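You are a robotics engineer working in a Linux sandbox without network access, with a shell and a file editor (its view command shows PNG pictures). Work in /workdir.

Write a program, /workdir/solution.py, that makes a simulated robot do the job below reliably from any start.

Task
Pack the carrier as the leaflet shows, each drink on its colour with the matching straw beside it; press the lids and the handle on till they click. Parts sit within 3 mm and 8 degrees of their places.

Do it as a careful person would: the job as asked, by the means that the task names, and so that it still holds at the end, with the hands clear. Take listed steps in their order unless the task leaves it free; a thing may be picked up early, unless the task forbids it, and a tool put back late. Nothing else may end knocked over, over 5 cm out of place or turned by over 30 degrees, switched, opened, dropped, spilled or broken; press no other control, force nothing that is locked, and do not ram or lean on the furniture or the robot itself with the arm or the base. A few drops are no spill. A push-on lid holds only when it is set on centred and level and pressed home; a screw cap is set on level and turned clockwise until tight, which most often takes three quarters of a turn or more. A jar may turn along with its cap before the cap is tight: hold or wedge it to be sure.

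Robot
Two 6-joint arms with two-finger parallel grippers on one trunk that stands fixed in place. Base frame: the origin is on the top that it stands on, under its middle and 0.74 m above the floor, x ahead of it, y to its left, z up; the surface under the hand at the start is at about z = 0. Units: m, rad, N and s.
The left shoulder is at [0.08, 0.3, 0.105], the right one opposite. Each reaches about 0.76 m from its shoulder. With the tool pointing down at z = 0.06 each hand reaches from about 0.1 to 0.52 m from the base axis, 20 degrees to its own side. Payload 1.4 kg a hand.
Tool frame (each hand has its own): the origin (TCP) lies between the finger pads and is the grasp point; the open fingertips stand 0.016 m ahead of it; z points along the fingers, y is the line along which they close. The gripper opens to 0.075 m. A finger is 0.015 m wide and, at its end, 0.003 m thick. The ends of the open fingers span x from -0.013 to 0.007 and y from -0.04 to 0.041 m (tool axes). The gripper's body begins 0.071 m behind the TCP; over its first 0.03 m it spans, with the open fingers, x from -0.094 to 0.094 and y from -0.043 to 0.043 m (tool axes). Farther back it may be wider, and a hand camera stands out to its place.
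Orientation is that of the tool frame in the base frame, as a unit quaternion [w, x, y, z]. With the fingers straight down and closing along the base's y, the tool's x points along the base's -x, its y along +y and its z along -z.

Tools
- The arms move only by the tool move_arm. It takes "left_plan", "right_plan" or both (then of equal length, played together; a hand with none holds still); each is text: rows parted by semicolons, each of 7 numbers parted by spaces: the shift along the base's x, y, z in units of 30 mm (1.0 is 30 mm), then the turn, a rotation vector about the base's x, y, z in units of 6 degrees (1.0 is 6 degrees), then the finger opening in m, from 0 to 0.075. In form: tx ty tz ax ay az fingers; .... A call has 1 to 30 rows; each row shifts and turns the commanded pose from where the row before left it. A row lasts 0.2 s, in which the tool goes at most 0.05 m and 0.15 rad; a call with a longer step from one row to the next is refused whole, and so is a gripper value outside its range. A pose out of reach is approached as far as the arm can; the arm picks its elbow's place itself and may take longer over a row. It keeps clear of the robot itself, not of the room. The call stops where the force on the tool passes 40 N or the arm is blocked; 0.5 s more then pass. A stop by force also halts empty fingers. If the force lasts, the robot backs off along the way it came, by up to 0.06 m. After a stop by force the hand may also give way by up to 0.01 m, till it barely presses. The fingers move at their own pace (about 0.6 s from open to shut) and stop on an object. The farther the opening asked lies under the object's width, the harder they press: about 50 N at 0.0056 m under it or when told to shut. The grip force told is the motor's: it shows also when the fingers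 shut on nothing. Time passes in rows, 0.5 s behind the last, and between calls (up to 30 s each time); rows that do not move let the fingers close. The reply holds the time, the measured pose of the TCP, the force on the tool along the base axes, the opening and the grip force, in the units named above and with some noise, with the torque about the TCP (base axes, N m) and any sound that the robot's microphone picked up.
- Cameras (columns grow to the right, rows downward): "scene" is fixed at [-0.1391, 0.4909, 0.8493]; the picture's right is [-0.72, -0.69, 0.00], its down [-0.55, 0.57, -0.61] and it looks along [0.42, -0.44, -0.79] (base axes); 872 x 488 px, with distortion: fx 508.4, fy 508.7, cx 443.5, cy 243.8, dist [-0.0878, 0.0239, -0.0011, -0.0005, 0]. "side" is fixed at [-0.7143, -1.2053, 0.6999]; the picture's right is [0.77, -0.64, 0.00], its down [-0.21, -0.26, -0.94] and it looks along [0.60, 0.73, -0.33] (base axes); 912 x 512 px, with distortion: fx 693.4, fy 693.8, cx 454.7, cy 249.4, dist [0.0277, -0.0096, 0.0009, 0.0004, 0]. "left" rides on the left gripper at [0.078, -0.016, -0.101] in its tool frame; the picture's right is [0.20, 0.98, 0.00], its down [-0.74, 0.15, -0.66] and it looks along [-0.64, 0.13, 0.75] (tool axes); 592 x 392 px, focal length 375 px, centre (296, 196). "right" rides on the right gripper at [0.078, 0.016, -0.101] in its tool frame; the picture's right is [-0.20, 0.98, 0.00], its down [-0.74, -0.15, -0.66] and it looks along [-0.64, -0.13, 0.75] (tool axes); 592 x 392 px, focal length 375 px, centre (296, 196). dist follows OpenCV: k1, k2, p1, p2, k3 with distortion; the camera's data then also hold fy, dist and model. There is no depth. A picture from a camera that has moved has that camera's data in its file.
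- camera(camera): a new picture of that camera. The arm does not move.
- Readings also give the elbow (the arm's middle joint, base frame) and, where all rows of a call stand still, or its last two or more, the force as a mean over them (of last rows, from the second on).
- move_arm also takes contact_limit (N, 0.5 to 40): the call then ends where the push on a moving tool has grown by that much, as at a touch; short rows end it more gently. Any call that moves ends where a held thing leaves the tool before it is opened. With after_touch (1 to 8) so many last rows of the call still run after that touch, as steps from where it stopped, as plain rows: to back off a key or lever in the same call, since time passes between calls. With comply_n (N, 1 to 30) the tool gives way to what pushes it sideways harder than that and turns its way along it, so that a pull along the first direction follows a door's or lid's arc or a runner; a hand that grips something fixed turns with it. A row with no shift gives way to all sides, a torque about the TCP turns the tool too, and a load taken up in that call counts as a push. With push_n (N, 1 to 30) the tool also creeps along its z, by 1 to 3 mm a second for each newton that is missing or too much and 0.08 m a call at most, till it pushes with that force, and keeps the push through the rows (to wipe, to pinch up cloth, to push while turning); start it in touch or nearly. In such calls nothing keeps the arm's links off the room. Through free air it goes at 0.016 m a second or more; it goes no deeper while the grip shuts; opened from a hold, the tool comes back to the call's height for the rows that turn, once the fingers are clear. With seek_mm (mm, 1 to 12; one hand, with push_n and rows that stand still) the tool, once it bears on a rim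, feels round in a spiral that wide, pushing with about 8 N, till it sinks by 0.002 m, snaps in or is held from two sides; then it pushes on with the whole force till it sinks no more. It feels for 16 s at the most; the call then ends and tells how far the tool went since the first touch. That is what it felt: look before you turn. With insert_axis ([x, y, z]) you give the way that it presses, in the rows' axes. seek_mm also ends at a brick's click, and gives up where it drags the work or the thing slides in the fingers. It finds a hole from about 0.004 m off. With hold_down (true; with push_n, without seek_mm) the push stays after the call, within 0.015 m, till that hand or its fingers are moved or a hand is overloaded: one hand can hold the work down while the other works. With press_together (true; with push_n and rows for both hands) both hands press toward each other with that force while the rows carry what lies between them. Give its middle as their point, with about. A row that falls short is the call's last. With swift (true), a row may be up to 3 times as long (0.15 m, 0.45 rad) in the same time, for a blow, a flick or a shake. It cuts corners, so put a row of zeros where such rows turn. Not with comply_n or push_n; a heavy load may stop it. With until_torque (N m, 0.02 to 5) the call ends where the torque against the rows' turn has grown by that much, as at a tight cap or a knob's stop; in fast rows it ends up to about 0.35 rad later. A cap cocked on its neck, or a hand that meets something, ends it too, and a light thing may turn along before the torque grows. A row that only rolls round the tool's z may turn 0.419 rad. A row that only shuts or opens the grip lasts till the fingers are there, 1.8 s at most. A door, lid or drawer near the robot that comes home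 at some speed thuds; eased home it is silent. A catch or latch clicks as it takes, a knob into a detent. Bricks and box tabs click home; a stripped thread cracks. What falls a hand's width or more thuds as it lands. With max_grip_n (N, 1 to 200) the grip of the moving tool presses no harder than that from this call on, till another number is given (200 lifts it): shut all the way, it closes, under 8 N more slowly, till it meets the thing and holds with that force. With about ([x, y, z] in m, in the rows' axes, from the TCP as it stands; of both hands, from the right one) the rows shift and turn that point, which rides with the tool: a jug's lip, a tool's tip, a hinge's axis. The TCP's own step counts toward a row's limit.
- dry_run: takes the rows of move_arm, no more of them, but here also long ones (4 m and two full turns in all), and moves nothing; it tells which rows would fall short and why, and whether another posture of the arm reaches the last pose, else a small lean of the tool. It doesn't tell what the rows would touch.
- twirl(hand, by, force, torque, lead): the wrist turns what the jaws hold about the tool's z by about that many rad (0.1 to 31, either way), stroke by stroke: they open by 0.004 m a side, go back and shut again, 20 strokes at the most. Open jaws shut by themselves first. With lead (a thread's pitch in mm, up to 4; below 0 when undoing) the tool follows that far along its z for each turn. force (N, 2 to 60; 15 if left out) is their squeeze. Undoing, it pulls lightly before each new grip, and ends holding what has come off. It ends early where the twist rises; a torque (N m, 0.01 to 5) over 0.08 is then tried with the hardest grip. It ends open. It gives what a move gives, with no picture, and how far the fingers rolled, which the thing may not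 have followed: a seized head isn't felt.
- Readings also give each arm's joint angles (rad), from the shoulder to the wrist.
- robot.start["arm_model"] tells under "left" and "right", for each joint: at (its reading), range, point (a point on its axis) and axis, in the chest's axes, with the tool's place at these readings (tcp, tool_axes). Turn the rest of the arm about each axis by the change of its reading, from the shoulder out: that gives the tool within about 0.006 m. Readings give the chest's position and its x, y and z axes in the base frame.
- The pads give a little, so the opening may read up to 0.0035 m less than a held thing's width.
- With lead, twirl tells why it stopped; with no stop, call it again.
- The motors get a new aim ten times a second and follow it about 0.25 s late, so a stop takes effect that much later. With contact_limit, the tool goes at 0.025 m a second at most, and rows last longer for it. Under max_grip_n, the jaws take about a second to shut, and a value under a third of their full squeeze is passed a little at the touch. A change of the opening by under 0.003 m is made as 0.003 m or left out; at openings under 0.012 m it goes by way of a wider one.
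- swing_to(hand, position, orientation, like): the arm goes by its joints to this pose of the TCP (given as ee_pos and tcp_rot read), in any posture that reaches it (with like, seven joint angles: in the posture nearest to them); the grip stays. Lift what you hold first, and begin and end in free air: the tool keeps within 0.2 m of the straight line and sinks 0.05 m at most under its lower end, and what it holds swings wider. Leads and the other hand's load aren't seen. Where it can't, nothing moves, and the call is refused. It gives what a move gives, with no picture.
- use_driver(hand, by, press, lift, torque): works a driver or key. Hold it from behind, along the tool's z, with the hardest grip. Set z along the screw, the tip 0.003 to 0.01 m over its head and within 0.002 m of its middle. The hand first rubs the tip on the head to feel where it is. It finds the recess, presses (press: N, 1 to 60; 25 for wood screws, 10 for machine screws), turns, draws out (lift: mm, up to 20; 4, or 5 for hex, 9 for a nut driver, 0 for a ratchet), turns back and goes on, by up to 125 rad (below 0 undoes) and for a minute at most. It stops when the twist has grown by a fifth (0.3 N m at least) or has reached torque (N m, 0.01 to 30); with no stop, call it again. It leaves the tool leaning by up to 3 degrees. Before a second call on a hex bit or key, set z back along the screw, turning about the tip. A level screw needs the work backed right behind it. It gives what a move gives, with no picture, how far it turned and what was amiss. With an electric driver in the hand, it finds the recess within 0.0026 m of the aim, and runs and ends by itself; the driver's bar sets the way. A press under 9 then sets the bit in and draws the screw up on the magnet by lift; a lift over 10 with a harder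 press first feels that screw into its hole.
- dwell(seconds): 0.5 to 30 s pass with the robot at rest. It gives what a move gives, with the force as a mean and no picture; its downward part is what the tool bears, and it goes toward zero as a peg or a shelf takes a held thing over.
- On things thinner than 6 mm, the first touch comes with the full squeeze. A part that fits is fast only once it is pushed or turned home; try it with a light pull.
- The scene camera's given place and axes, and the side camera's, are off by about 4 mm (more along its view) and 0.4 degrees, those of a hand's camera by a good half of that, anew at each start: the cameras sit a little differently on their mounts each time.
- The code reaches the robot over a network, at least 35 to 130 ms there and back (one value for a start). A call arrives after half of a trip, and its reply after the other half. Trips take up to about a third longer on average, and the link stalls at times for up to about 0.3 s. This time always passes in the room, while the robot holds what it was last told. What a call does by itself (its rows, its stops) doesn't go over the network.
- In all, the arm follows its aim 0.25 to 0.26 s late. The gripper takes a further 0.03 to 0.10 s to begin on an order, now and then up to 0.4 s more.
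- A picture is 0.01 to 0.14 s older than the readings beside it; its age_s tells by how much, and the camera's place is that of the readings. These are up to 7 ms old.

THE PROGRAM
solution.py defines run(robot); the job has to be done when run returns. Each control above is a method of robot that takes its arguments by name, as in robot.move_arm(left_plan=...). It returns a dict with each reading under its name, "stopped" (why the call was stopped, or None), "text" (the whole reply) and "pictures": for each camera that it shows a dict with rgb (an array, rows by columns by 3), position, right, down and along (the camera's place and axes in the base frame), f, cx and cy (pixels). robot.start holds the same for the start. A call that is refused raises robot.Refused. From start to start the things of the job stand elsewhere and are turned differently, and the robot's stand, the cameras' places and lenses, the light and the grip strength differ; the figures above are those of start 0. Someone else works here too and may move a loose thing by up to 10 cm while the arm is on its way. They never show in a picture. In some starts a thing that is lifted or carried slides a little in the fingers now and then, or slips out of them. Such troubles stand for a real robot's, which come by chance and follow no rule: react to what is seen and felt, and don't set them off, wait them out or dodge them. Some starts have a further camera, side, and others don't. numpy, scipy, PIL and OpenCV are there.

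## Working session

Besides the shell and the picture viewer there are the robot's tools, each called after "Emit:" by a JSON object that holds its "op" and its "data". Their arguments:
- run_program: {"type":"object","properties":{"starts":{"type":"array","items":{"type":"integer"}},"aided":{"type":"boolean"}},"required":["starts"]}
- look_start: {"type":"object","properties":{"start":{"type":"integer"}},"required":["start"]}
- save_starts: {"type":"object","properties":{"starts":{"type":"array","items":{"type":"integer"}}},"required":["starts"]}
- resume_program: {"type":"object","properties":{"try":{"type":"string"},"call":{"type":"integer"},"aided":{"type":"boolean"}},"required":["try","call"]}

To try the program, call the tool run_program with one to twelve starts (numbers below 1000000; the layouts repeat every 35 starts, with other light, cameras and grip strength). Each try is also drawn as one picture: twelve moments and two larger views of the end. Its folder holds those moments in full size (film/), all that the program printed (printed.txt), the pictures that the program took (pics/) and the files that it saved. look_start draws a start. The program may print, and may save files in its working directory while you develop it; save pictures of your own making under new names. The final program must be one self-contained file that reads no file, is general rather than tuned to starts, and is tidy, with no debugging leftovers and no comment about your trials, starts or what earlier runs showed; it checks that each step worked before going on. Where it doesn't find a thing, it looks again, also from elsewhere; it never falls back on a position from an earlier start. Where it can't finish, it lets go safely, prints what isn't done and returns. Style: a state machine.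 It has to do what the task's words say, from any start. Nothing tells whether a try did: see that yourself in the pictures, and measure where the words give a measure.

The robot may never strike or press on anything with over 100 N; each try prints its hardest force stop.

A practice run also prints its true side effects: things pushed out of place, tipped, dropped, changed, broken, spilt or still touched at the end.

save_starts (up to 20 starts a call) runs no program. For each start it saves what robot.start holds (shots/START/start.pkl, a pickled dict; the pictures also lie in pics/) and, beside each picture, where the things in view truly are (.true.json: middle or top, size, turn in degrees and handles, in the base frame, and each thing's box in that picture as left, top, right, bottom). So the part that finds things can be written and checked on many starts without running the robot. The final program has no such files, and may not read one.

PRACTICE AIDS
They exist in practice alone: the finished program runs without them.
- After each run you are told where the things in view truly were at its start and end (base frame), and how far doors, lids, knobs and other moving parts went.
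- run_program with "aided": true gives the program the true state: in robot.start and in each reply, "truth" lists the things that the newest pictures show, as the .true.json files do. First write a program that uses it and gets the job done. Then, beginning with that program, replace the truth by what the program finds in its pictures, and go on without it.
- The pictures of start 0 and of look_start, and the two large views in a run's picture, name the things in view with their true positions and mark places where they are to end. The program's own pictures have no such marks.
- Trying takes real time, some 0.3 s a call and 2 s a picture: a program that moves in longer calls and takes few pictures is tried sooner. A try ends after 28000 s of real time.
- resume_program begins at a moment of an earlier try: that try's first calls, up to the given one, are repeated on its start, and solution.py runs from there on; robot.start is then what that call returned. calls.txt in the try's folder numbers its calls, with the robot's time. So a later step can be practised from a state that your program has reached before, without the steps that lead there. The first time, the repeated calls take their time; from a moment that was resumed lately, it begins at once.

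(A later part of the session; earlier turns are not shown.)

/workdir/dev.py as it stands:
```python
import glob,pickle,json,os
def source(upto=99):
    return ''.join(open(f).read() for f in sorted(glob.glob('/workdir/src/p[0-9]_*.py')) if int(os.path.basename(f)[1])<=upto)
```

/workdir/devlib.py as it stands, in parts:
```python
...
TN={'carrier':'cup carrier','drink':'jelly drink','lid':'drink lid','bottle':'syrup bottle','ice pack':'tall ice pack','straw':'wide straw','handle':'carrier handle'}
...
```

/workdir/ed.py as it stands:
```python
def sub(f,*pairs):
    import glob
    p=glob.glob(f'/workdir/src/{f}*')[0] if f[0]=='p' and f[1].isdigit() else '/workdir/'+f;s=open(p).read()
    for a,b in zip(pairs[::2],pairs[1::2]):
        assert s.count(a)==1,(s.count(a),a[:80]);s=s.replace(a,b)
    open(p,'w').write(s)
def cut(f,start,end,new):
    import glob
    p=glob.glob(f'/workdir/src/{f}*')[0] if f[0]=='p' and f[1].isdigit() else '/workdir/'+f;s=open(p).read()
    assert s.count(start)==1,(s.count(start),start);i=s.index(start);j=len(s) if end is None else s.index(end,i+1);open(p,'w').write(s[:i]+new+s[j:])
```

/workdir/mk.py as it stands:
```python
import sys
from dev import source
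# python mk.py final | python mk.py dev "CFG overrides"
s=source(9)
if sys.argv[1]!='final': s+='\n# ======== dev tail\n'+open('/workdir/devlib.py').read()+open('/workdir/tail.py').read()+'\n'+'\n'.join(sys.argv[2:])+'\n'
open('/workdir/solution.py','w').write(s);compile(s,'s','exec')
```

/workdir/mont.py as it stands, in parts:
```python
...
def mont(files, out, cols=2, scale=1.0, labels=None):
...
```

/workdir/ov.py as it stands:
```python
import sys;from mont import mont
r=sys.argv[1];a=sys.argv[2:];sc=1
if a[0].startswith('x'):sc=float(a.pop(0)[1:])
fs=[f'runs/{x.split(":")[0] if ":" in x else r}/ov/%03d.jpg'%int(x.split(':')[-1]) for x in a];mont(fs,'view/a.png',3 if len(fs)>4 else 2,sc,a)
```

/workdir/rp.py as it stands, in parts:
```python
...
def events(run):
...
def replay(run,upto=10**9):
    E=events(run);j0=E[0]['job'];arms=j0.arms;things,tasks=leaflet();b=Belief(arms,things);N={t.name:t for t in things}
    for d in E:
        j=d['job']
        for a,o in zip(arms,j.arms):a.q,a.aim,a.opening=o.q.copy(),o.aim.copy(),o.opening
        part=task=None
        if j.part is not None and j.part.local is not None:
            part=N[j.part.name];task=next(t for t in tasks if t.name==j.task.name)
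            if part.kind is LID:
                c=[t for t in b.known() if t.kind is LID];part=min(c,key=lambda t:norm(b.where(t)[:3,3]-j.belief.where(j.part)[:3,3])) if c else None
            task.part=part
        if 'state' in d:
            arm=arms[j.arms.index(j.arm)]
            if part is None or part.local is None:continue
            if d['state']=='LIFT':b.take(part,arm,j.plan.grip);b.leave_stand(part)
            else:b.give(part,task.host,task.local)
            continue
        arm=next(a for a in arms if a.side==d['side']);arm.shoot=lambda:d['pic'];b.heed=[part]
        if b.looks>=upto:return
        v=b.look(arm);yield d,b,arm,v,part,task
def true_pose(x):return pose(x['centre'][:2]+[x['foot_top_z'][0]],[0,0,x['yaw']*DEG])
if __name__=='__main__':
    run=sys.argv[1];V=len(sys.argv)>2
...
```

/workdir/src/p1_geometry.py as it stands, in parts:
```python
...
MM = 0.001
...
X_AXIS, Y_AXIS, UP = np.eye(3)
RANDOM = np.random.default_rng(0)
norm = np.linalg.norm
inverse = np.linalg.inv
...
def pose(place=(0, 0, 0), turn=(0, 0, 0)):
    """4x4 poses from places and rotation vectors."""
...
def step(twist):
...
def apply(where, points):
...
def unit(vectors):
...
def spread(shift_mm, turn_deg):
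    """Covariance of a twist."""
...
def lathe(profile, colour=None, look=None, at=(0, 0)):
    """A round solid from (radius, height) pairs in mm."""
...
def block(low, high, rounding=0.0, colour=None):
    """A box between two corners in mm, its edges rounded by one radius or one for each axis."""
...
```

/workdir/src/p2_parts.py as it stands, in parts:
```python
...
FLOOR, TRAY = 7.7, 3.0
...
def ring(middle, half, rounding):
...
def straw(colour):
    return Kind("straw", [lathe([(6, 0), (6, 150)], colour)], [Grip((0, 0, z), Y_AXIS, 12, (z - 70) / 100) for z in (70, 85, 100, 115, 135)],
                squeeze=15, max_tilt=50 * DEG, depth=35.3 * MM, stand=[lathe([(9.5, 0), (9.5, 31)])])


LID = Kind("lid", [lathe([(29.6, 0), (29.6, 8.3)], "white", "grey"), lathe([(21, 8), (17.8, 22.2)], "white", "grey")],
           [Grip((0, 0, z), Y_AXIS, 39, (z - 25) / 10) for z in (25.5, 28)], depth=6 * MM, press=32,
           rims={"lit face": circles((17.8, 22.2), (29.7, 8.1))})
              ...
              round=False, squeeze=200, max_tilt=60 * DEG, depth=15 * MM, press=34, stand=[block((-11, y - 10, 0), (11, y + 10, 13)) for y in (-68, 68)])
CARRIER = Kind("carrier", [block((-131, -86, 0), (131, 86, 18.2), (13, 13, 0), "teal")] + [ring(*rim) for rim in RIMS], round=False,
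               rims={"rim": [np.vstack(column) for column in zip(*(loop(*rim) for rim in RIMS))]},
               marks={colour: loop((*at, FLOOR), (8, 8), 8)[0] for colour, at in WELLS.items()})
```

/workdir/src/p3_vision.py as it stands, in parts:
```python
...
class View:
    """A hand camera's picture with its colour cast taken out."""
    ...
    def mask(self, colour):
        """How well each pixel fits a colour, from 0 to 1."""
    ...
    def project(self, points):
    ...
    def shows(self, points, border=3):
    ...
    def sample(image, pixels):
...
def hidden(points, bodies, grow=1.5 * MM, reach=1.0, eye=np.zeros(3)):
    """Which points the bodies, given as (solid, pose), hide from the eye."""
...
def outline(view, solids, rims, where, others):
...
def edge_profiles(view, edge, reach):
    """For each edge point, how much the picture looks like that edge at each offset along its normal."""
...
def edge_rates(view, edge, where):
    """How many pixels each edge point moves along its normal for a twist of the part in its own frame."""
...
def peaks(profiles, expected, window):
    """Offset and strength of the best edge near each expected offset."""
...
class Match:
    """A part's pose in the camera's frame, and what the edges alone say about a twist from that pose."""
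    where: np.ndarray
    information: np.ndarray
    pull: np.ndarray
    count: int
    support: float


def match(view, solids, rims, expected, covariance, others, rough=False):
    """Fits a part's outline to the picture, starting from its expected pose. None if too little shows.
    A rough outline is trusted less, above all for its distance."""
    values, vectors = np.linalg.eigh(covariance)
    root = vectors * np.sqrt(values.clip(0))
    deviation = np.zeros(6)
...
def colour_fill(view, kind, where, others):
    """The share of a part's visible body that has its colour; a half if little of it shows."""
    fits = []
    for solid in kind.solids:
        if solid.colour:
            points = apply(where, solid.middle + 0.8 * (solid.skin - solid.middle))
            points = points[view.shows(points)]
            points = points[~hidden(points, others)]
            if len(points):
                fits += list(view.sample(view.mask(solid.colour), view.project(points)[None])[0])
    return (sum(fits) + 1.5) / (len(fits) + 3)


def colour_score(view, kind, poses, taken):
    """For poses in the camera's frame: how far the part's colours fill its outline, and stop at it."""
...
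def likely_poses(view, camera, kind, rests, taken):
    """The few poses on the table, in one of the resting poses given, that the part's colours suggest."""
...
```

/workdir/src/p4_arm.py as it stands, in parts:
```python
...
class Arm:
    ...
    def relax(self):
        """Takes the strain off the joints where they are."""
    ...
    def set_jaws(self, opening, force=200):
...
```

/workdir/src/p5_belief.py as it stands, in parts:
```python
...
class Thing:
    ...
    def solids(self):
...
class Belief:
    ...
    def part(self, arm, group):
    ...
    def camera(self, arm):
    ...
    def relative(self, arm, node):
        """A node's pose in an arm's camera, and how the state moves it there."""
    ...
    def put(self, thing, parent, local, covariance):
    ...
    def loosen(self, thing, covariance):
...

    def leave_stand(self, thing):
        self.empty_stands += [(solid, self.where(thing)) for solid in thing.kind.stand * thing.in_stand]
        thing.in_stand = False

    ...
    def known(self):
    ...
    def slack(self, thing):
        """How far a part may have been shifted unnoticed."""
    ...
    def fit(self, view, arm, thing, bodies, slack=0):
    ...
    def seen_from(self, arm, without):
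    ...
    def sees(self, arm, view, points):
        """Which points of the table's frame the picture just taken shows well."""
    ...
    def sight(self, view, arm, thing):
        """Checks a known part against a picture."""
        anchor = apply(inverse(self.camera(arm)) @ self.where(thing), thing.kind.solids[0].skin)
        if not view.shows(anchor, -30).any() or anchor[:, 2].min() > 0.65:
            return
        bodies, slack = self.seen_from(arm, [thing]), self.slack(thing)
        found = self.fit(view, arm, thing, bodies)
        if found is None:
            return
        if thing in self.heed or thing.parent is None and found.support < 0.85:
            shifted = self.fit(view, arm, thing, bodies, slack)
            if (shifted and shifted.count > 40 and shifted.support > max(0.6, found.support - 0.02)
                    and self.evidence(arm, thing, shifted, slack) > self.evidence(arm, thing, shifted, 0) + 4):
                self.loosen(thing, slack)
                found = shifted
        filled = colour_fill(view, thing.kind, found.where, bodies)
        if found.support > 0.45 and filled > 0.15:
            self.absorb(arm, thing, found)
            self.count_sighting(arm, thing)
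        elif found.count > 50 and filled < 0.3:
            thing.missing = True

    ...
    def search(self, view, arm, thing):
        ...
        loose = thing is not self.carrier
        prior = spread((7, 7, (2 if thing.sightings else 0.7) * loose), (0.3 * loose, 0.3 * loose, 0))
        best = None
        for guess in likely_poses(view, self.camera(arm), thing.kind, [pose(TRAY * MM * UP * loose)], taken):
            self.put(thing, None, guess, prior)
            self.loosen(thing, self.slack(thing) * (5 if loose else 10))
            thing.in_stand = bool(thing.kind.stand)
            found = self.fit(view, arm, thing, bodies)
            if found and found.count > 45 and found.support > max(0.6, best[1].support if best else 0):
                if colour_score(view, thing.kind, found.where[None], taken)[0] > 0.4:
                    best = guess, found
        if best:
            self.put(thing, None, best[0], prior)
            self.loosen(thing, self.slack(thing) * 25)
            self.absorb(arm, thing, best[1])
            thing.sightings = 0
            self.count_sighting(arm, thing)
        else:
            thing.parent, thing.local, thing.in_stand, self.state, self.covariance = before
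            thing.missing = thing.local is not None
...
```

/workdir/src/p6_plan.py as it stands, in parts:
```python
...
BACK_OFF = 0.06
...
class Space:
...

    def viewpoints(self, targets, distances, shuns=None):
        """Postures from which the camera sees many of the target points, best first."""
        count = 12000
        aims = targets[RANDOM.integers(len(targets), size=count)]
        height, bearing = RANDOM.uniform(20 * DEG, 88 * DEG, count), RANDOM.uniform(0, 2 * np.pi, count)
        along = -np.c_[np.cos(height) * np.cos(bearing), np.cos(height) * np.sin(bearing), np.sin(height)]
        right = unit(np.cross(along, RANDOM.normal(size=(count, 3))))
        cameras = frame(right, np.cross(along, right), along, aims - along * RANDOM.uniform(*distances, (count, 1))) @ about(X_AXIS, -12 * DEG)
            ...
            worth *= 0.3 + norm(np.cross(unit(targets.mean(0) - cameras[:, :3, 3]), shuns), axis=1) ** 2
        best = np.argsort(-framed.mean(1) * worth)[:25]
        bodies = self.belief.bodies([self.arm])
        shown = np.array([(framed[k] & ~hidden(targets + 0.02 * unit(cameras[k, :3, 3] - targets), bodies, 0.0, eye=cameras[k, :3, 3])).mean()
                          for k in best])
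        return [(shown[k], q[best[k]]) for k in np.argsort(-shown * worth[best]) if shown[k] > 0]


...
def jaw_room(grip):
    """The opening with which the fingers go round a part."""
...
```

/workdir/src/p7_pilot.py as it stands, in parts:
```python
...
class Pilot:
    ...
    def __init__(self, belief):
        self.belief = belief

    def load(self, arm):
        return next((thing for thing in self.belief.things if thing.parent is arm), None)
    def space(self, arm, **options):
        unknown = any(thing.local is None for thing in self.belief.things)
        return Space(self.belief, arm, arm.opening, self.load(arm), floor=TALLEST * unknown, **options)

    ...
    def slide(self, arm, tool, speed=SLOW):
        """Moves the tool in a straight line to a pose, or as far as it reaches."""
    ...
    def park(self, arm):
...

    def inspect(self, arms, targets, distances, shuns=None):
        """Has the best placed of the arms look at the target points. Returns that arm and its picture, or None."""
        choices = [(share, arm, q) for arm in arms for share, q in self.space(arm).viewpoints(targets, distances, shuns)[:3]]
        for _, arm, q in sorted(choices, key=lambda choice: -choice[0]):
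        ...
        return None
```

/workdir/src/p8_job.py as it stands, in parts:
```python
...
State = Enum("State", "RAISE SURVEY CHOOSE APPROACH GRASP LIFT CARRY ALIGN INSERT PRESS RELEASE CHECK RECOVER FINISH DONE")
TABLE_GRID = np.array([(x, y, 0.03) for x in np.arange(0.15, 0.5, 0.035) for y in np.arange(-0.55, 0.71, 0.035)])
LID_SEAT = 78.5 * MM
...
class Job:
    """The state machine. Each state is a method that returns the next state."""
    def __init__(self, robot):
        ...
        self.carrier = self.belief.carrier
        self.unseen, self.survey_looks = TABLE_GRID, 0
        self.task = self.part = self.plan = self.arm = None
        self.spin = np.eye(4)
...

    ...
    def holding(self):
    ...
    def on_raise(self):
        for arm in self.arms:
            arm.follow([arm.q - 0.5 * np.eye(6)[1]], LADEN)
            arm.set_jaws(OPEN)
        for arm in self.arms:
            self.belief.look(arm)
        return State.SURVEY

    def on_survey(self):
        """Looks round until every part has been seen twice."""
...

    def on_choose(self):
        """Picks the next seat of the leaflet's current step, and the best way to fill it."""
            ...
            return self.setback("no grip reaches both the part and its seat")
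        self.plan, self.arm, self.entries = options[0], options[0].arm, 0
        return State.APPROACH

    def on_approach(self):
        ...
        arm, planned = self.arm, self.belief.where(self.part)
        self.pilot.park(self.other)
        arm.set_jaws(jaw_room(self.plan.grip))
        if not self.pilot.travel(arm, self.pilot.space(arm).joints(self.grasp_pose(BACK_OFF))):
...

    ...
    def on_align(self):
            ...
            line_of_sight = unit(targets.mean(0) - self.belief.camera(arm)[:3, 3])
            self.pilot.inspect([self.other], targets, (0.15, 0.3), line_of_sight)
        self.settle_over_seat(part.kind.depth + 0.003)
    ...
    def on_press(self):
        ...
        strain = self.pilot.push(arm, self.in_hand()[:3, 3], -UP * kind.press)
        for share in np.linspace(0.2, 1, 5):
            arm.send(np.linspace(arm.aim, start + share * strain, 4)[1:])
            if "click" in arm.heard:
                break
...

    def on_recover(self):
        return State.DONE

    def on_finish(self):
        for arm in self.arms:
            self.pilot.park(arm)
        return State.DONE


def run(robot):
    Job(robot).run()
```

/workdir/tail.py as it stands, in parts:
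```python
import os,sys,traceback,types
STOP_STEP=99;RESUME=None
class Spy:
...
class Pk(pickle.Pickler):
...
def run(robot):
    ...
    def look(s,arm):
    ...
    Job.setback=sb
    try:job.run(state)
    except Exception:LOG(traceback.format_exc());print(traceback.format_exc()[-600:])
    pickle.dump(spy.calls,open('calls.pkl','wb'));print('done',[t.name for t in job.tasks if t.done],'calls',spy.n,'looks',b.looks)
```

View /workdir/view/a.png

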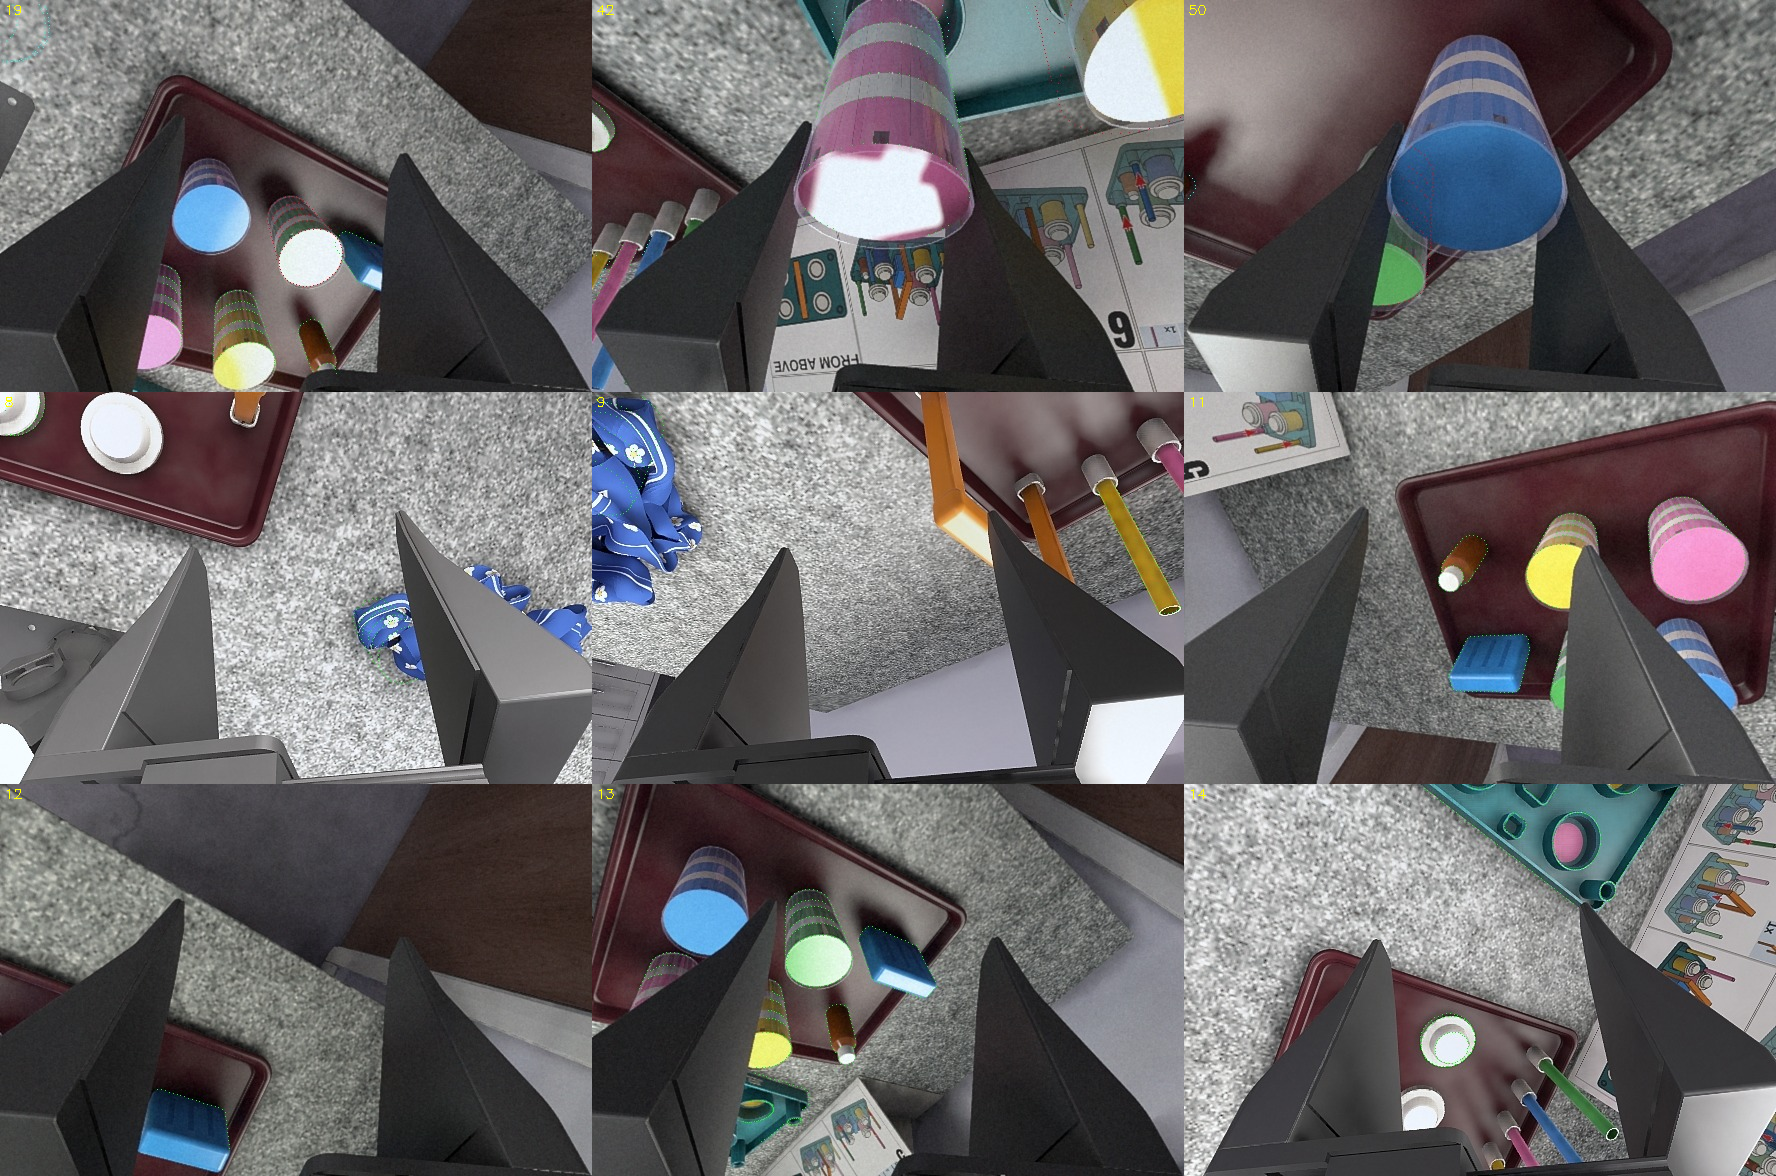

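```bash
cd /workdir; cat > an14.py <<'EOF'
# search candidates vs truth, using the run's own belief as calibration
from rp import *
def truth_things(run,b):
    n=int(run.split('start')[1])%35;TH=json.load(open(f'shots/{49 if n==14 else n}/pics/000_scene.true.json'))['things'];k=iter(['pink','green','yellow','blue']);k2=iter(['pink','green','yellow','blue']);R=[]
    for t in TH:
        nm={v:k for k,v in TN.items()}[t['name']];R.append(((next(k)+' ' if nm=='drink' else next(k2)+' ' if nm=='straw' else '')+nm,true_pose(t)))
    return R
if __name__=='__main__':
  run=sys.argv[1];want=list(map(int,sys.argv[2:]))
  for d in events(run):
    j=d['job'];b=j.belief
    if 'pic' not in d or b.looks+1 not in want:continue
    arm=next(a for a in j.arms if a.side==d['side']);v=View(d['pic']);TT=truth_things(run,b);G=b.where(b.carrier)@inverse(TT[0][1])
    for t in b.things[1:]:t.local=None
    taken=np.zeros(v.size[::-1],np.float32);bodies=b.seen_from(arm,[])
    for solid,where in b.seen_from(arm,[b.carrier]):
        c=apply(where,solid.corners)
        if c[:,2].min()>.01:cv2.fillConvexPoly(taken,cv2.convexHull(np.rint(v.project(c)).astype(np.int32)),1.)
    for t in b.things[1:6]+b.things[9:]:
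        nm='lid' if t.kind is LID else t.name
        for g in likely_poses(v,b.camera(arm),t.kind,[pose(TRAY*MM*UP)],taken):
            b.put(t,None,g,spread((7,7,.7),(.3,.3,0)));b.loosen(t,b.slack(t)*5);t.in_stand=bool(t.kind.stand);f=b.fit(v,arm,t,bodies);t.local=None
            e=min(norm((G@w)[:2,3]-g[:2,3]) for n,w in TT if n==nm)*1000
            print(b.looks+1,nm,'err %.0f'%e,'cs0 %.2f'%colour_score(v,t.kind,(inverse(b.camera(arm))@g)[None],taken)[0],f and 'n %d sup %.2f cs %.2f fill %.2f'%(f.count,f.support,colour_score(v,t.kind,f.where[None],taken)[0],colour_fill(v,t.kind,f.where,bodies)))
EOF
python an14.py 010_start2 8 9 14 19
```

```text
8 blue drink err 960 cs0 0.61 n 113 sup 0.60 cs 0.62 fill 0.76
8 blue drink err 1171 cs0 0.56 n 39 sup 0.44 cs 0.28 fill 0.85
8 blue drink err 1133 cs0 0.53 n 53 sup 0.58 cs 0.37 fill 0.59
8 blue drink err 1102 cs0 0.45 n 58 sup 0.60 cs 0.40 fill 0.58
8 lid err 9 cs0 0.95 n 148 sup 0.89 cs 0.98 fill 0.97
8 lid err 302 cs0 0.87 n 139 sup 0.60 cs 0.83 fill 0.83
8 lid err 341 cs0 0.79 n 93 sup 0.67 cs 0.77 fill 0.80
8 lid err 366 cs0 0.86 n 59 sup 0.64 cs 0.65 fill 0.79
8 ice pack err 999 cs0 0.57 n 39 sup 0.51 cs 0.57 fill 0.75
8 ice pack err 1008 cs0 0.57 n 45 sup 0.53 cs 0.47 fill 0.78
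8 ice pack err 1006 cs0 0.50 n 38 sup 0.61 cs 0.44 fill 0.84
8 ice pack err 1155 cs0 0.52 n 25 sup 0.40 cs 0.57 fill 0.60
8 blue straw err 462 cs0 0.61 n 43 sup 0.28 cs 0.54 fill 0.57
8 blue straw err 412 cs0 0.63 n 45 sup 0.31 cs 0.46 fill 0.63
8 blue straw err 440 cs0 0.48 n 26 sup 0.46 cs 0.32 fill 0.75
8 blue straw err 486 cs0 0.51 n 38 sup 0.24 cs 0.31 fill 0.56
9 blue drink err 1113 cs0 0.66 n 141 sup 0.54 cs 0.51 fill 0.86
9 blue drink err 1062 cs0 0.58 n 157 sup 0.58 cs 0.58 fill 0.84
9 blue drink err 999 cs0 0.52 n 169 sup 0.46 cs 0.36 fill 0.63
9 blue drink err 1037 cs0 0.51 n 166 sup 0.52 cs 0.78 fill 0.90
9 yellow drink err 672 cs0 0.25 n 148 sup 0.47 cs 0.45 fill 0.33
9 yellow drink err 655 cs0 0.28 n 163 sup 0.50 cs 0.28 fill 0.33
9 lid err 323 cs0 0.76 n 98 sup 0.54 cs 0.71 fill 0.70
9 lid err 248 cs0 0.75 n 144 sup 0.48 cs 0.70 fill 0.68
9 lid err 210 cs0 0.69 n 126 sup 0.51 cs 0.72 fill 0.69
9 lid err 200 cs0 0.69 n 144 sup 0.56 cs 0.66 fill 0.62
9 bottle err 733 cs0 0.75 n 59 sup 0.39 cs 0.67 fill 0.90
9 bottle err 721 cs0 0.46 n 62 sup 0.39 cs 0.47 fill 0.75
9 bottle err 706 cs0 0.36 n 25 sup 0.60 cs 0.40 fill 0.77
9 bottle err 710 cs0 0.42 n 67 sup 0.24 cs 0.35 fill 0.66
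9 ice pack err 1160 cs0 0.71 n 48 sup 0.31 cs 0.71 fill 0.86
9 ice pack err 1142 cs0 0.72 n 58 sup 0.45 cs 0.55 fill 0.84
9 ice pack err 1072 cs0 0.77 n 72 sup 0.38 cs 0.68 fill 0.92
9 ice pack err 1092 cs0 0.63 n 66 sup 0.30 cs 0.67 fill 0.90
9 blue straw err 441 cs0 0.57 n 69 sup 0.14 cs 0.37 fill 0.50
9 blue straw err 461 cs0 0.44 n 57 sup 0.12 cs 0.47 fill 0.82
9 blue straw err 425 cs0 0.73 n 76 sup 0.22 cs 0.46 fill 0.88
9 blue straw err 485 cs0 0.41 n 66 sup 0.15 cs 0.33 fill 0.55
9 yellow straw err 22 cs0 0.99 n 75 sup 0.99 cs 0.91 fill 0.90
9 yellow straw err 49 cs0 0.94 n 73 sup 1.00 cs 0.94 fill 0.93
9 yellow straw err 4 cs0 0.81 n 75 sup 1.00 cs 0.89 fill 0.89
9 yellow straw err 78 cs0 0.84 n 61 sup 0.87 cs 0.92 fill 0.92
9 handle err 113 cs0 0.47 n 81 sup 0.44 cs 0.50 fill 0.82
9 handle err 25 cs0 0.51 n 189 sup 0.39 cs 0.30 fill 0.43
9 handle err 27 cs0 0.40 n 171 sup 0.31 cs 0.30 fill 0.43
9 handle err 46 cs0 0.45 n 157 sup 0.36 cs 0.33 fill 0.44
14 green drink err 681 cs0 0.23 n 87 sup 0.30 cs 0.21 fill 0.34
14 green drink err 639 cs0 0.30 n 122 sup 0.44 cs 0.24 fill 0.39
14 green drink err 662 cs0 0.38 n 123 sup 0.50 cs 0.32 fill 0.37
14 blue drink err 714 cs0 0.28 n 56 sup 0.36 cs 0.18 fill 0.43
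14 pink drink err 308 cs0 0.28 n 121 sup 0.48 cs 0.30 fill 0.22
14 lid err 7 cs0 0.90 n 141 sup 0.96 cs 0.92 fill 0.89
14 lid err 9 cs0 0.89 n 73 sup 0.88 cs 0.85 fill 0.88
14 lid err 150 cs0 0.78 n 153 sup 0.45 cs 0.70 fill 0.68
14 lid err 101 cs0 0.69 n 73 sup 0.56 cs 0.64 fill 0.69
14 ice pack err 682 cs0 0.31 None
14 ice pack err 662 cs0 0.30 n 34 sup 0.15 cs 0.20 fill 0.15
14 ice pack err 698 cs0 0.21 None
14 ice pack err 692 cs0 0.28 None
14 green straw err 1 cs0 0.82 n 32 sup 0.97 cs 0.94 fill 0.94
14 green straw err 32 cs0 0.79 n 24 sup 1.00 cs 0.83 fill 0.97
14 green straw err 29 cs0 0.57 n 41 sup 0.88 cs 0.71 fill 0.73
14 green straw err 65 cs0 0.58 None
14 blue straw err 30 cs0 0.40 n 20 sup 0.75 cs 0.43 fill 0.53
14 blue straw err 5 cs0 0.43 None
19 blue drink err 9 cs0 0.78 n 80 sup 0.99 cs 0.58 fill 0.71
19 blue drink err 158 cs0 0.46 n 98 sup 0.34 cs 0.49 fill 0.67
19 blue drink err 39 cs0 0.30 n 135 sup 0.30 cs 0.21 fill 0.43
19 blue drink err 183 cs0 0.36 n 74 sup 0.36 cs 0.42 fill 0.65
19 yellow drink err 15 cs0 0.45 n 130 sup 0.98 cs 0.40 fill 0.37
19 pink drink err 46 cs0 0.66 n 56 sup 0.38 cs 0.43 fill 0.97
19 pink drink err 24 cs0 0.53 n 65 sup 0.62 cs 0.67 fill 0.88
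19 pink drink err 19 cs0 0.29 n 61 sup 0.97 cs 0.37 fill 0.68
19 lid err 600 cs0 1.00 n 140 sup 0.41 cs 1.00 fill 0.99
19 lid err 585 cs0 0.95 n 140 sup 0.36 cs 1.00 fill 0.99
19 lid err 581 cs0 0.78 n 140 sup 0.36 cs 1.00 fill 0.99
19 lid err 461 cs0 0.85 n 69 sup 0.45 cs 0.65 fill 0.82
19 bottle err 4 cs0 0.51 n 38 sup 0.76 cs 0.44 fill 0.81
19 bottle err 29 cs0 0.24 n 50 sup 0.28 cs 0.40 fill 0.64
19 ice pack err 186 cs0 0.62 n 55 sup 0.09 cs 0.48 fill 0.76
19 ice pack err 12 cs0 0.61 n 34 sup 0.38 cs 0.50 fill 0.81
19 ice pack err 174 cs0 0.60 n 53 sup 0.40 cs 0.54 fill 0.87
19 ice pack err 176 cs0 0.57 n 53 sup 0.17 cs 0.58 fill 0.82
19 blue straw err 700 cs0 0.49 n 33 sup 0.12 cs 0.15 fill 0.40
19 blue straw err 679 cs0 0.44 n 33 sup 0.27 cs 0.27 fill 0.56
19 blue straw err 692 cs0 0.45 n 47 sup 0.13 cs 0.36 fill 0.53
19 blue straw err 692 cs0 0.41 n 47 sup 0.21 cs 0.26 fill 0.33
19 yellow straw err 627 cs0 0.23 None
19 pink straw err 637 cs0 0.50 None
19 pink straw err 601 cs0 0.44 None
19 pink straw err 663 cs0 0.37 n 51 sup 0.45 cs 0.33 fill 0.39
```

```bash
cd /workdir; python - <<'EOF'
from ed import *
cut('p5','            if found and found.count > 45','        if best:','''            if found and found.merit > (best[1].merit if best else 9) and found.support > 0.75:
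                if colour_fill(view, thing.kind, found.where, bodies) > 0.3:
                    best = guess, found
''')
sub('p3','''    support: float

''','''    support: float

    @property
    def merit(self):
        """How many more points lie on edges than would in clutter."""
        return self.count * (self.support - 0.6)

''','''    return (sum(fits) + 1.5) / (len(fits) + 3)''','''    for colour, points in kind.marks.items():
        points = apply(where, points)
        points = points[view.shows(points) & ~hidden(points, others)]
        if len(points) and view.sample(view.mask(colour), view.project(points)[None]).mean() < 0.2:
            fits += [0] * len(fits)
    return (sum(fits) + 1.5) / (len(fits) + 3)''' if False else '''    return (sum(fits) + 1.5) / (len(fits) + 3)''')
sub('p5','''        if found.support > 0.45 and filled > 0.15:''','''        if found.support > 0.8 or found.support > 0.55 and filled > 0.25:''',
'''        elif found.count > 50 and filled < 0.3:
            thing.missing = True''','''        elif found.count > 40 and (filled < 0.25 or found.support < 0.4 and thing.sightings < 2):
            thing.missing = True''',
'''    def leave_stand(''','''    def lose(self, thing):
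        """Notes that a part has fallen, somewhere under where it was."""
        self.put(thing, None, pose(self.where(thing)[:3, 3] * [1, 1, 0]), spread(30, 0))
        thing.missing = True

    def leave_stand(''')
sub('p6','def viewpoints(self, targets, distances, shuns=None):\n        """Postures from which the camera sees many of the target points, best first."""\n        count = 12000\n        aims = targets[RANDOM.integers(len(targets), size=count)]',
'def viewpoints(self, targets, weights, distances, shuns=None):\n        """Postures from which the camera sees much of the weighted target points, best first."""\n        count, weights = 12000, weights / weights.sum()\n        aims = targets[RANDOM.choice(len(targets), count, p=weights)]',
'np.argsort(-framed.mean(1) * worth)[:25]','np.argsort(-(framed @ weights) * worth)[:25]','eye=cameras[k, :3, 3])).mean()','eye=cameras[k, :3, 3])) @ weights',
'return [(shown[k], q[best[k]]) for','return [(shown[k] * worth[best[k]], q[best[k]]) for')
sub('p7','def inspect(self, arms, targets, distances, shuns=None):','def inspect(self, arms, targets, distances, weights=None, shuns=None):',
'''        choices = [(share, arm, q) for arm in arms for share, q in self.space(arm).viewpoints(targets, distances, shuns)[:3]]''',
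'''        weights = np.ones(len(targets)) if weights is None else weights
        choices = [(share, arm, q) for arm in arms for share, q in self.space(arm).viewpoints(targets, weights, distances, shuns)[:3]]''',
'unknown = any(thing.local is None for thing in self.belief.things)','unknown = any(thing.local is None or thing.missing and thing.parent is None for thing in self.belief.things) and self.wary',
'        self.belief = belief\n','        self.belief = belief\n        self.wary = True      # keeps over the tallest part while one isn\'t found\n')
sub('p8','TABLE_GRID = np.array([(x, y, 0.03) for x in np.arange(0.15, 0.5, 0.035) for y in np.arange(-0.55, 0.71, 0.035)])',
'TABLE_GRID = np.array([(x, y, z) for x in np.arange(0.1, 0.52, 0.04) for y in np.arange(-0.6, 0.75, 0.04) for z in (0.0, 0.09)])',
'self.unseen, self.survey_looks = TABLE_GRID, 0\n        self.task','self.times_seen, self.survey_looks = np.zeros(len(TABLE_GRID)), 0\n        self.task',
'(0.15, 0.3), line_of_sight)','(0.15, 0.3), shuns=line_of_sight)','if "click" in arm.heard:','if "snap" in arm.heard and kind is LID:','np.linspace(0.2, 1, 5)','np.linspace(0.25, 1, 7)',
'        self.plan, self.arm, self.entries = options[0], options[0].arm, 0\n','        self.plan, self.arm, self.entries = options[0], options[0].arm, 0\n        self.belief.heed = [self.carrier, self.part]\n')
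cut('p8','    def on_survey','    def on_choose','''    def interest(self, wanted):
        """How much a look at each point of the table's grid is worth."""
        def near(things, radius):
            places = np.array([self.belief.where(thing)[:3, 3] for thing in things]).reshape(-1, 1, 3)
            return np.exp(-0.5 * (norm((TABLE_GRID - places)[..., :2], axis=2) / radius) ** 2).max(0, initial=0)

        if self.carrier.local is None:
            return np.exp(-np.abs(TABLE_GRID - [0.35, 0.1, 0]).sum(1) / 0.1) * 0.3 ** self.times_seen
        loose = [thing for thing in self.belief.known() if thing.parent is None and thing is not self.carrier]
        worth = 0.01 + any(thing.local is None for thing in wanted) * (0.15 + near(loose, 0.07))
        worth += 3 * near([thing for thing in wanted if thing.missing], 0.08)
        worth += 3 * near([thing for thing in wanted if thing.local is not None and not thing.missing], 0.03)
        return worth * 0.3 ** self.times_seen

    def on_survey(self):
        """Looks round until every loose part has been seen twice, and the carrier by both hands."""
        wanted = [thing for thing in self.belief.things if thing.parent is None and (thing.missing or thing.sightings < 2)]
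        blind = [arm for arm in self.arms if not self.belief.carrier_views[arm]]
        self.pilot.wary = bool(wanted or blind) and self.survey_looks < 30
        if not self.pilot.wary:
            self.times_seen[:], self.survey_looks = 0, 0
            return State.CHOOSE if self.carrier.local is not None else State.FINISH
        self.survey_looks += 1
        if blind and self.carrier.local is not None:
            seen = self.pilot.inspect(blind, apply(self.belief.where(self.carrier), CARRIER.rims["rim"][0][::8]), (0.2, 0.32))
        else:
            seen = self.pilot.inspect(self.arms, TABLE_GRID, (0.24, 0.38), self.interest(wanted))
        if seen:
            self.times_seen += self.belief.sees(*seen, TABLE_GRID)
        return State.SURVEY

''')
cut('p8','    def on_recover','    def on_finish','''    def on_recover(self):
        """Gets the hand clear after trouble."""
        arm = self.arm
        if self.part is None:
            return State.SURVEY
        arm.relax()
        if self.holding():
            self.pilot.slide(arm, pose(0.03 * UP) @ self.belief.where(arm))
            return State.CARRY if self.task.setbacks < 6 else State.DONE
        if self.part.parent is arm:
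            self.belief.lose(self.part)
        arm.set_jaws(jaw_room(self.plan.grip))
        self.pilot.slide(arm, self.belief.where(arm) @ pose(-BACK_OFF * UP))
        self.task = self.part = None
        return State.SURVEY

''')
sub('p8','''        for arm in self.arms:
            self.belief.look(arm)
        return State.SURVEY''','''        return State.SURVEY''','''        self.pilot.park(self.other)
        arm.set_jaws(jaw_room(self.plan.grip))''','''        self.pilot.park(self.other)
        arm.set_jaws(jaw_room(self.plan.grip))''')
sub('rp.py','b.heed=[part]','b.heed=[part,b.carrier]')
sub('tail.py',"    try:job.run(state)\n","    _r=Job.on_recover;cnt=[0]\n    def rec(s):\n        cnt[0]+=1\n        return State.DONE if cnt[0]>MAX_REC else _r(s)\n    Job.on_recover=rec\n    try:job.run(state)\n","STOP_STEP=99;","STOP_STEP=99;MAX_REC=4;")
EOF
python mk.py dev; python rp.py 010_start2;python rp.py 010_start5
```

```text
010_start2 unknown [16, 16, 14, 12, 8, 6, 6, 6, 6, 6, 4, 4, 4, 3, 3, 2, 2, 2, 2, 2, 2, 2, 2, 2, 0] [] missing {'yellow drink': [42, 43, 44]}
   drink 11 mean [0.2 1.3 1.  0.1] rms [0.4 3.1 1.  0.3] worst [-0.2  7.3  0.8  0.4 42. ]
010_start5 unknown [16, 16, 13, 13, 10, 4, 2, 2, 2, 2, 2, 2, 2, 2, 2, 2, 0] [] missing {}
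   drink 12 mean [-0.4  0.4  1.2 -0.1] rms [0.8 0.8 1.3 0.4] worst [-1.4  1.7  1.1 -0.3 54. ]
   lid 18 mean [-0.1 -0.3 -1.1  0. ] rms [0.4 0.5 1.2 0.7] worst [  0.7  -1.2  -0.8   0.4 101. ]
```

```bash
cd /workdir; python rp.py 010_start2 v | awk '/^look 36/{p=1} p{print} /^look 45/{exit}' | cut -c1-110 | grep -v 'straw\|lid\|handle\|bottle\|pack'; python ov.py rp 41 42 43 45
```

```text
look 36 left yellow drink [0.4 0.2 0.9] []
     carrier n 176 sup 0.98 nis 3 [-0.3  0.6  0.3] [0. 0. 0.]
     yellow drink n 118 sup 0.86 nis 3 [-0.8 -1.1 -0.3] [-0.1 -0.2  0. ]
look 37 left yellow drink  []
     carrier n 98 sup 0.68 nis 6 [-0.1 -1.1 -0.8] [-0.1 -0.   0.1]
     green drink n 80 sup 0.95 nis 2 [0.  0.4 0.7] [ 0.1  0.  -0. ]
     blue drink n 183 sup 0.98 nis 1 [0.  0.1 0.6] [-0.   0.2 -0. ]
     pink drink n 125 sup 0.94 nis 1 [0.2 0.  0.4] [ 0.1 -0.  -0. ]
look 38 left pink drink  []
     green drink n 42 sup 0.98 nis 1 [-0.1  0.2  0.2] [-0. -0.  0.]
     blue drink n 178 sup 0.99 nis 0 [ 0.  -0.1  0.3] [-0.1  0.1  0. ]
     pink drink n 153 sup 0.92 nis 0 [ 0.1 -0.1  0.3] [-0. -0.  0.]
look 39 left pink drink  []
     blue drink n 142 sup 1.00 nis 0 [ 0.1 -0.2  0.2] [-0.1 -0.  -0. ]
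     pink drink n 179 sup 0.96 nis 0 [ 0.  -0.3  0.2] [-0.1  0.  -0. ]
look 40 left pink drink  []
     carrier n 44 sup 0.64 nis 4 [-1.6  8.7  0.1] [ 0.   0.  -0.2]
     green drink n 49 sup 0.94 nis 8 [ 1.1 -0.8  0.2] [-0.   0.  -0.1]
     blue drink n 175 sup 1.00 nis 5 [ 0.8 -0.5  0.4] [-0.1  0.1 -0. ]
     pink drink n 159 sup 0.88 nis 1 [ 0.3 -0.6  0.5] [-0.4 -0.1  0.1]
look 41 left pink drink  []
     pink drink n 158 sup 0.93 nis 1 [-0.1 -0.4  0.2] [-0.2 -0.   0.1]
look 42 left pink drink [-0.2  7.3  0.8] ['yellow drink']
     pink drink n 161 sup 0.92 nis 0 [-0.1 -0.2  0.2] [-0.1  0.   0.1]
look 43 left pink drink [-0.3  7.   0.7] ['yellow drink']
     carrier n 284 sup 0.88 nis 5 [ 1.6 -7.3  1.3] [-0.2  0.1  0.1]
     green drink n 111 sup 0.98 nis 2 [-1.3 -0.2 -0.5] [-0.1  0.   0.1]
     blue drink n 36 sup 1.00 nis 0 [ 0. -0. -0.] [ 0. -0.  0.]
     pink drink n 118 sup 1.00 nis 1 [-0.4 -0.3  0.5] [-0.1 -0.  -0. ]
look 44 right pink drink [-0.3  0.2  1.1] ['yellow drink']
     yellow drink n 71 sup 0.87 nis 3 [-0.9  0.3 -0.7] [-0.2  0.1  0.1]
     pink drink n 129 sup 0.90 nis 0 [ 0.2 -0.1 -0. ] [-0.1 -0.1  0.1]
look 45 left pink drink [0.2 0.4 1.6] []
```

View /workdir/view/a.png

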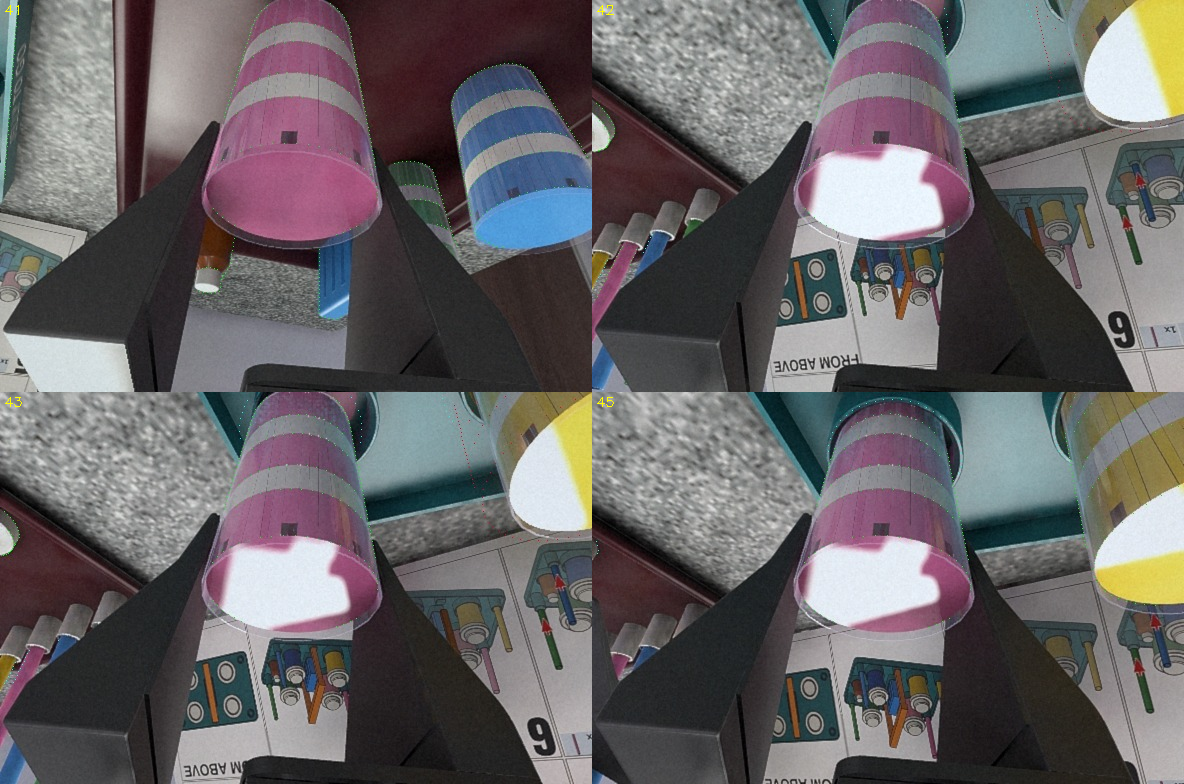

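```bash
cd /workdir; python - <<'EOF'
from ed import *
sub('p5','if (shifted and shifted.count > 40 and shifted.support > max(0.6, found.support - 0.02)','if (shifted and shifted.merit > 10 and shifted.support > max(0.75, found.support - 0.02)')
EOF
cat > fit3.py <<'EOF'
from rp import *
rows={'b':[],'t':[]};srows=[]
for run in sys.argv[1:]:
  for d,b,arm,v,part,task in replay(run,70):
    if b.looks<6:continue
    w,_=b.relative(arm,b.carrier)
    if b.carrier.seen_at==b.looks and norm(w[:3,3])<.35:
      m=match(v,[ring(*r) for r in []]+CARRIER.solids[1:],CARRIER.rims,w,spread(1,.3),b.seen_from(arm,[b.carrier])+[(CARRIER.solids[0],w)][:0])
      if m and m.count>200 and m.support>.8:
        w=m.where@step(np.linalg.solve(m.information+inverse(spread(1,.3)),m.pull));e=outline(v,CARRIER.solids,{},w,b.seen_from(arm,[b.carrier]))
        if len(e.points)>5:
          R=edge_rates(v,e,w);o,s=peaks(edge_profiles(v,e,8),np.zeros(len(R)),6);L=apply(inverse(w),e.points)*1000
          for i in np.nonzero(s>.3)[0]:
            x,y,z=L[i];n=np.sign([x,y])*(np.abs([x,y])>[118,73]);cor=n.all()
            if cor:n=unit(np.array([x,y])-n*[118,73])
            dr=R[i,:2]@n*MM
            if z<1 or z>17:rows['b' if z<1 else 't'].append([dr*n[0]**2,dr*n[1]**2,dr*cor*2*abs(n[0]*n[1]),R[i,2]*MM,1,o[i]])
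    for t in b.known():
      if t.kind.name=='straw' and t.sightings>4 and t.in_stand and t.seen_at==b.looks:
        w,_=b.relative(arm,t)
        if norm(w[:3,3])>.3:continue
        e=outline(v,[lathe([(9.5,0),(9.5,31)],'grey'),lathe([(6,30),(6,150)])],{},w,b.seen_from(arm,[t]))
        if len(e.points)<10:continue
        R=edge_rates(v,e,w);o,s=peaks(edge_profiles(v,e,6),np.zeros(len(R)),4);L=apply(inverse(w),e.points)*1000
        for i in np.nonzero(s>.3)[0]:srows.append([R[i,:2]@unit(L[i,:2])*MM,R[i,2]*MM*(L[i,2]<1),R[i,2]*MM*(L[i,2]>30),o[i]])
np.set_printoptions(precision=2)
for k,A in list(rows.items())+[('sleeve',srows)]:
    A=np.array(A);W=np.ones(len(A))
    for _ in range(20):x=np.linalg.lstsq(A[:,:-1]*W[:,None],A[:,-1]*W,rcond=None)[0];r=A[:,-1]-A[:,:-1]@x;W=1/(1+r**2)
    print(k,len(A),x,'mad before %.2f after %.2f'%(np.median(abs(A[:,-1])),np.median(abs(r))))
EOF
python fit3.py 010_start2 010_start5 010_start8
```

```text
b 173 [-4.05 -0.57  1.43 -1.8  -1.2 ] mad before 1.35 after 0.91
t 557 [-2.19 -2.23 -0.3   3.82 -0.31] mad before 1.38 after 0.32
sleeve 243 [ 0.42  0.4  -0.8 ] mad before 0.55 after 0.19
```

```bash
cd /workdir; python - <<'EOF'
from ed import *
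sub('p2','block((-131, -86, 0), (131, 86, 18.2), (13, 13, 0), "teal")','block((-128.8, -83.8, 0), (128.8, 83.8, 22), (11, 11, 0), "teal")',
'stand=[lathe([(9.5, 0), (9.5, 31)])]','stand=[lathe([(9.9, 0.3), (9.9, 30.2)], "grey")]')
EOF
sed -i 's/z>17/z>21/;s/lathe(\[(9.5,0),(9.5,31)\]/lathe([(9.9,0.3),(9.9,30.2)]/' fit3.py; python fit3.py 010_start2 010_start5 010_start8; python - <<'EOF'
import cv2
from mont import mont
a=cv2.imread('runs/rp/ov/045.jpg');import pickle
I=pickle.load(open('view/ims_007_start2.pkl','rb'))
mont([cv2.resize(I[9][40:240,300:592],None,fx=3,fy=3,interpolation=cv2.INTER_CUBIC),cv2.resize(I[14][0:200,40:332],None,fx=3,fy=3,interpolation=cv2.INTER_CUBIC)],'view/a.png',2)
EOF
```

```text
b 171 [1.61 1.74 4.96 3.62 0.79] mad before 1.77 after 0.82
t 586 [-0.31 -0.37 -0.37 -0.01  0.21] mad before 0.50 after 0.38
sleeve 303 [ 0.   -0.07 -0.19] mad before 0.19 after 0.19
```

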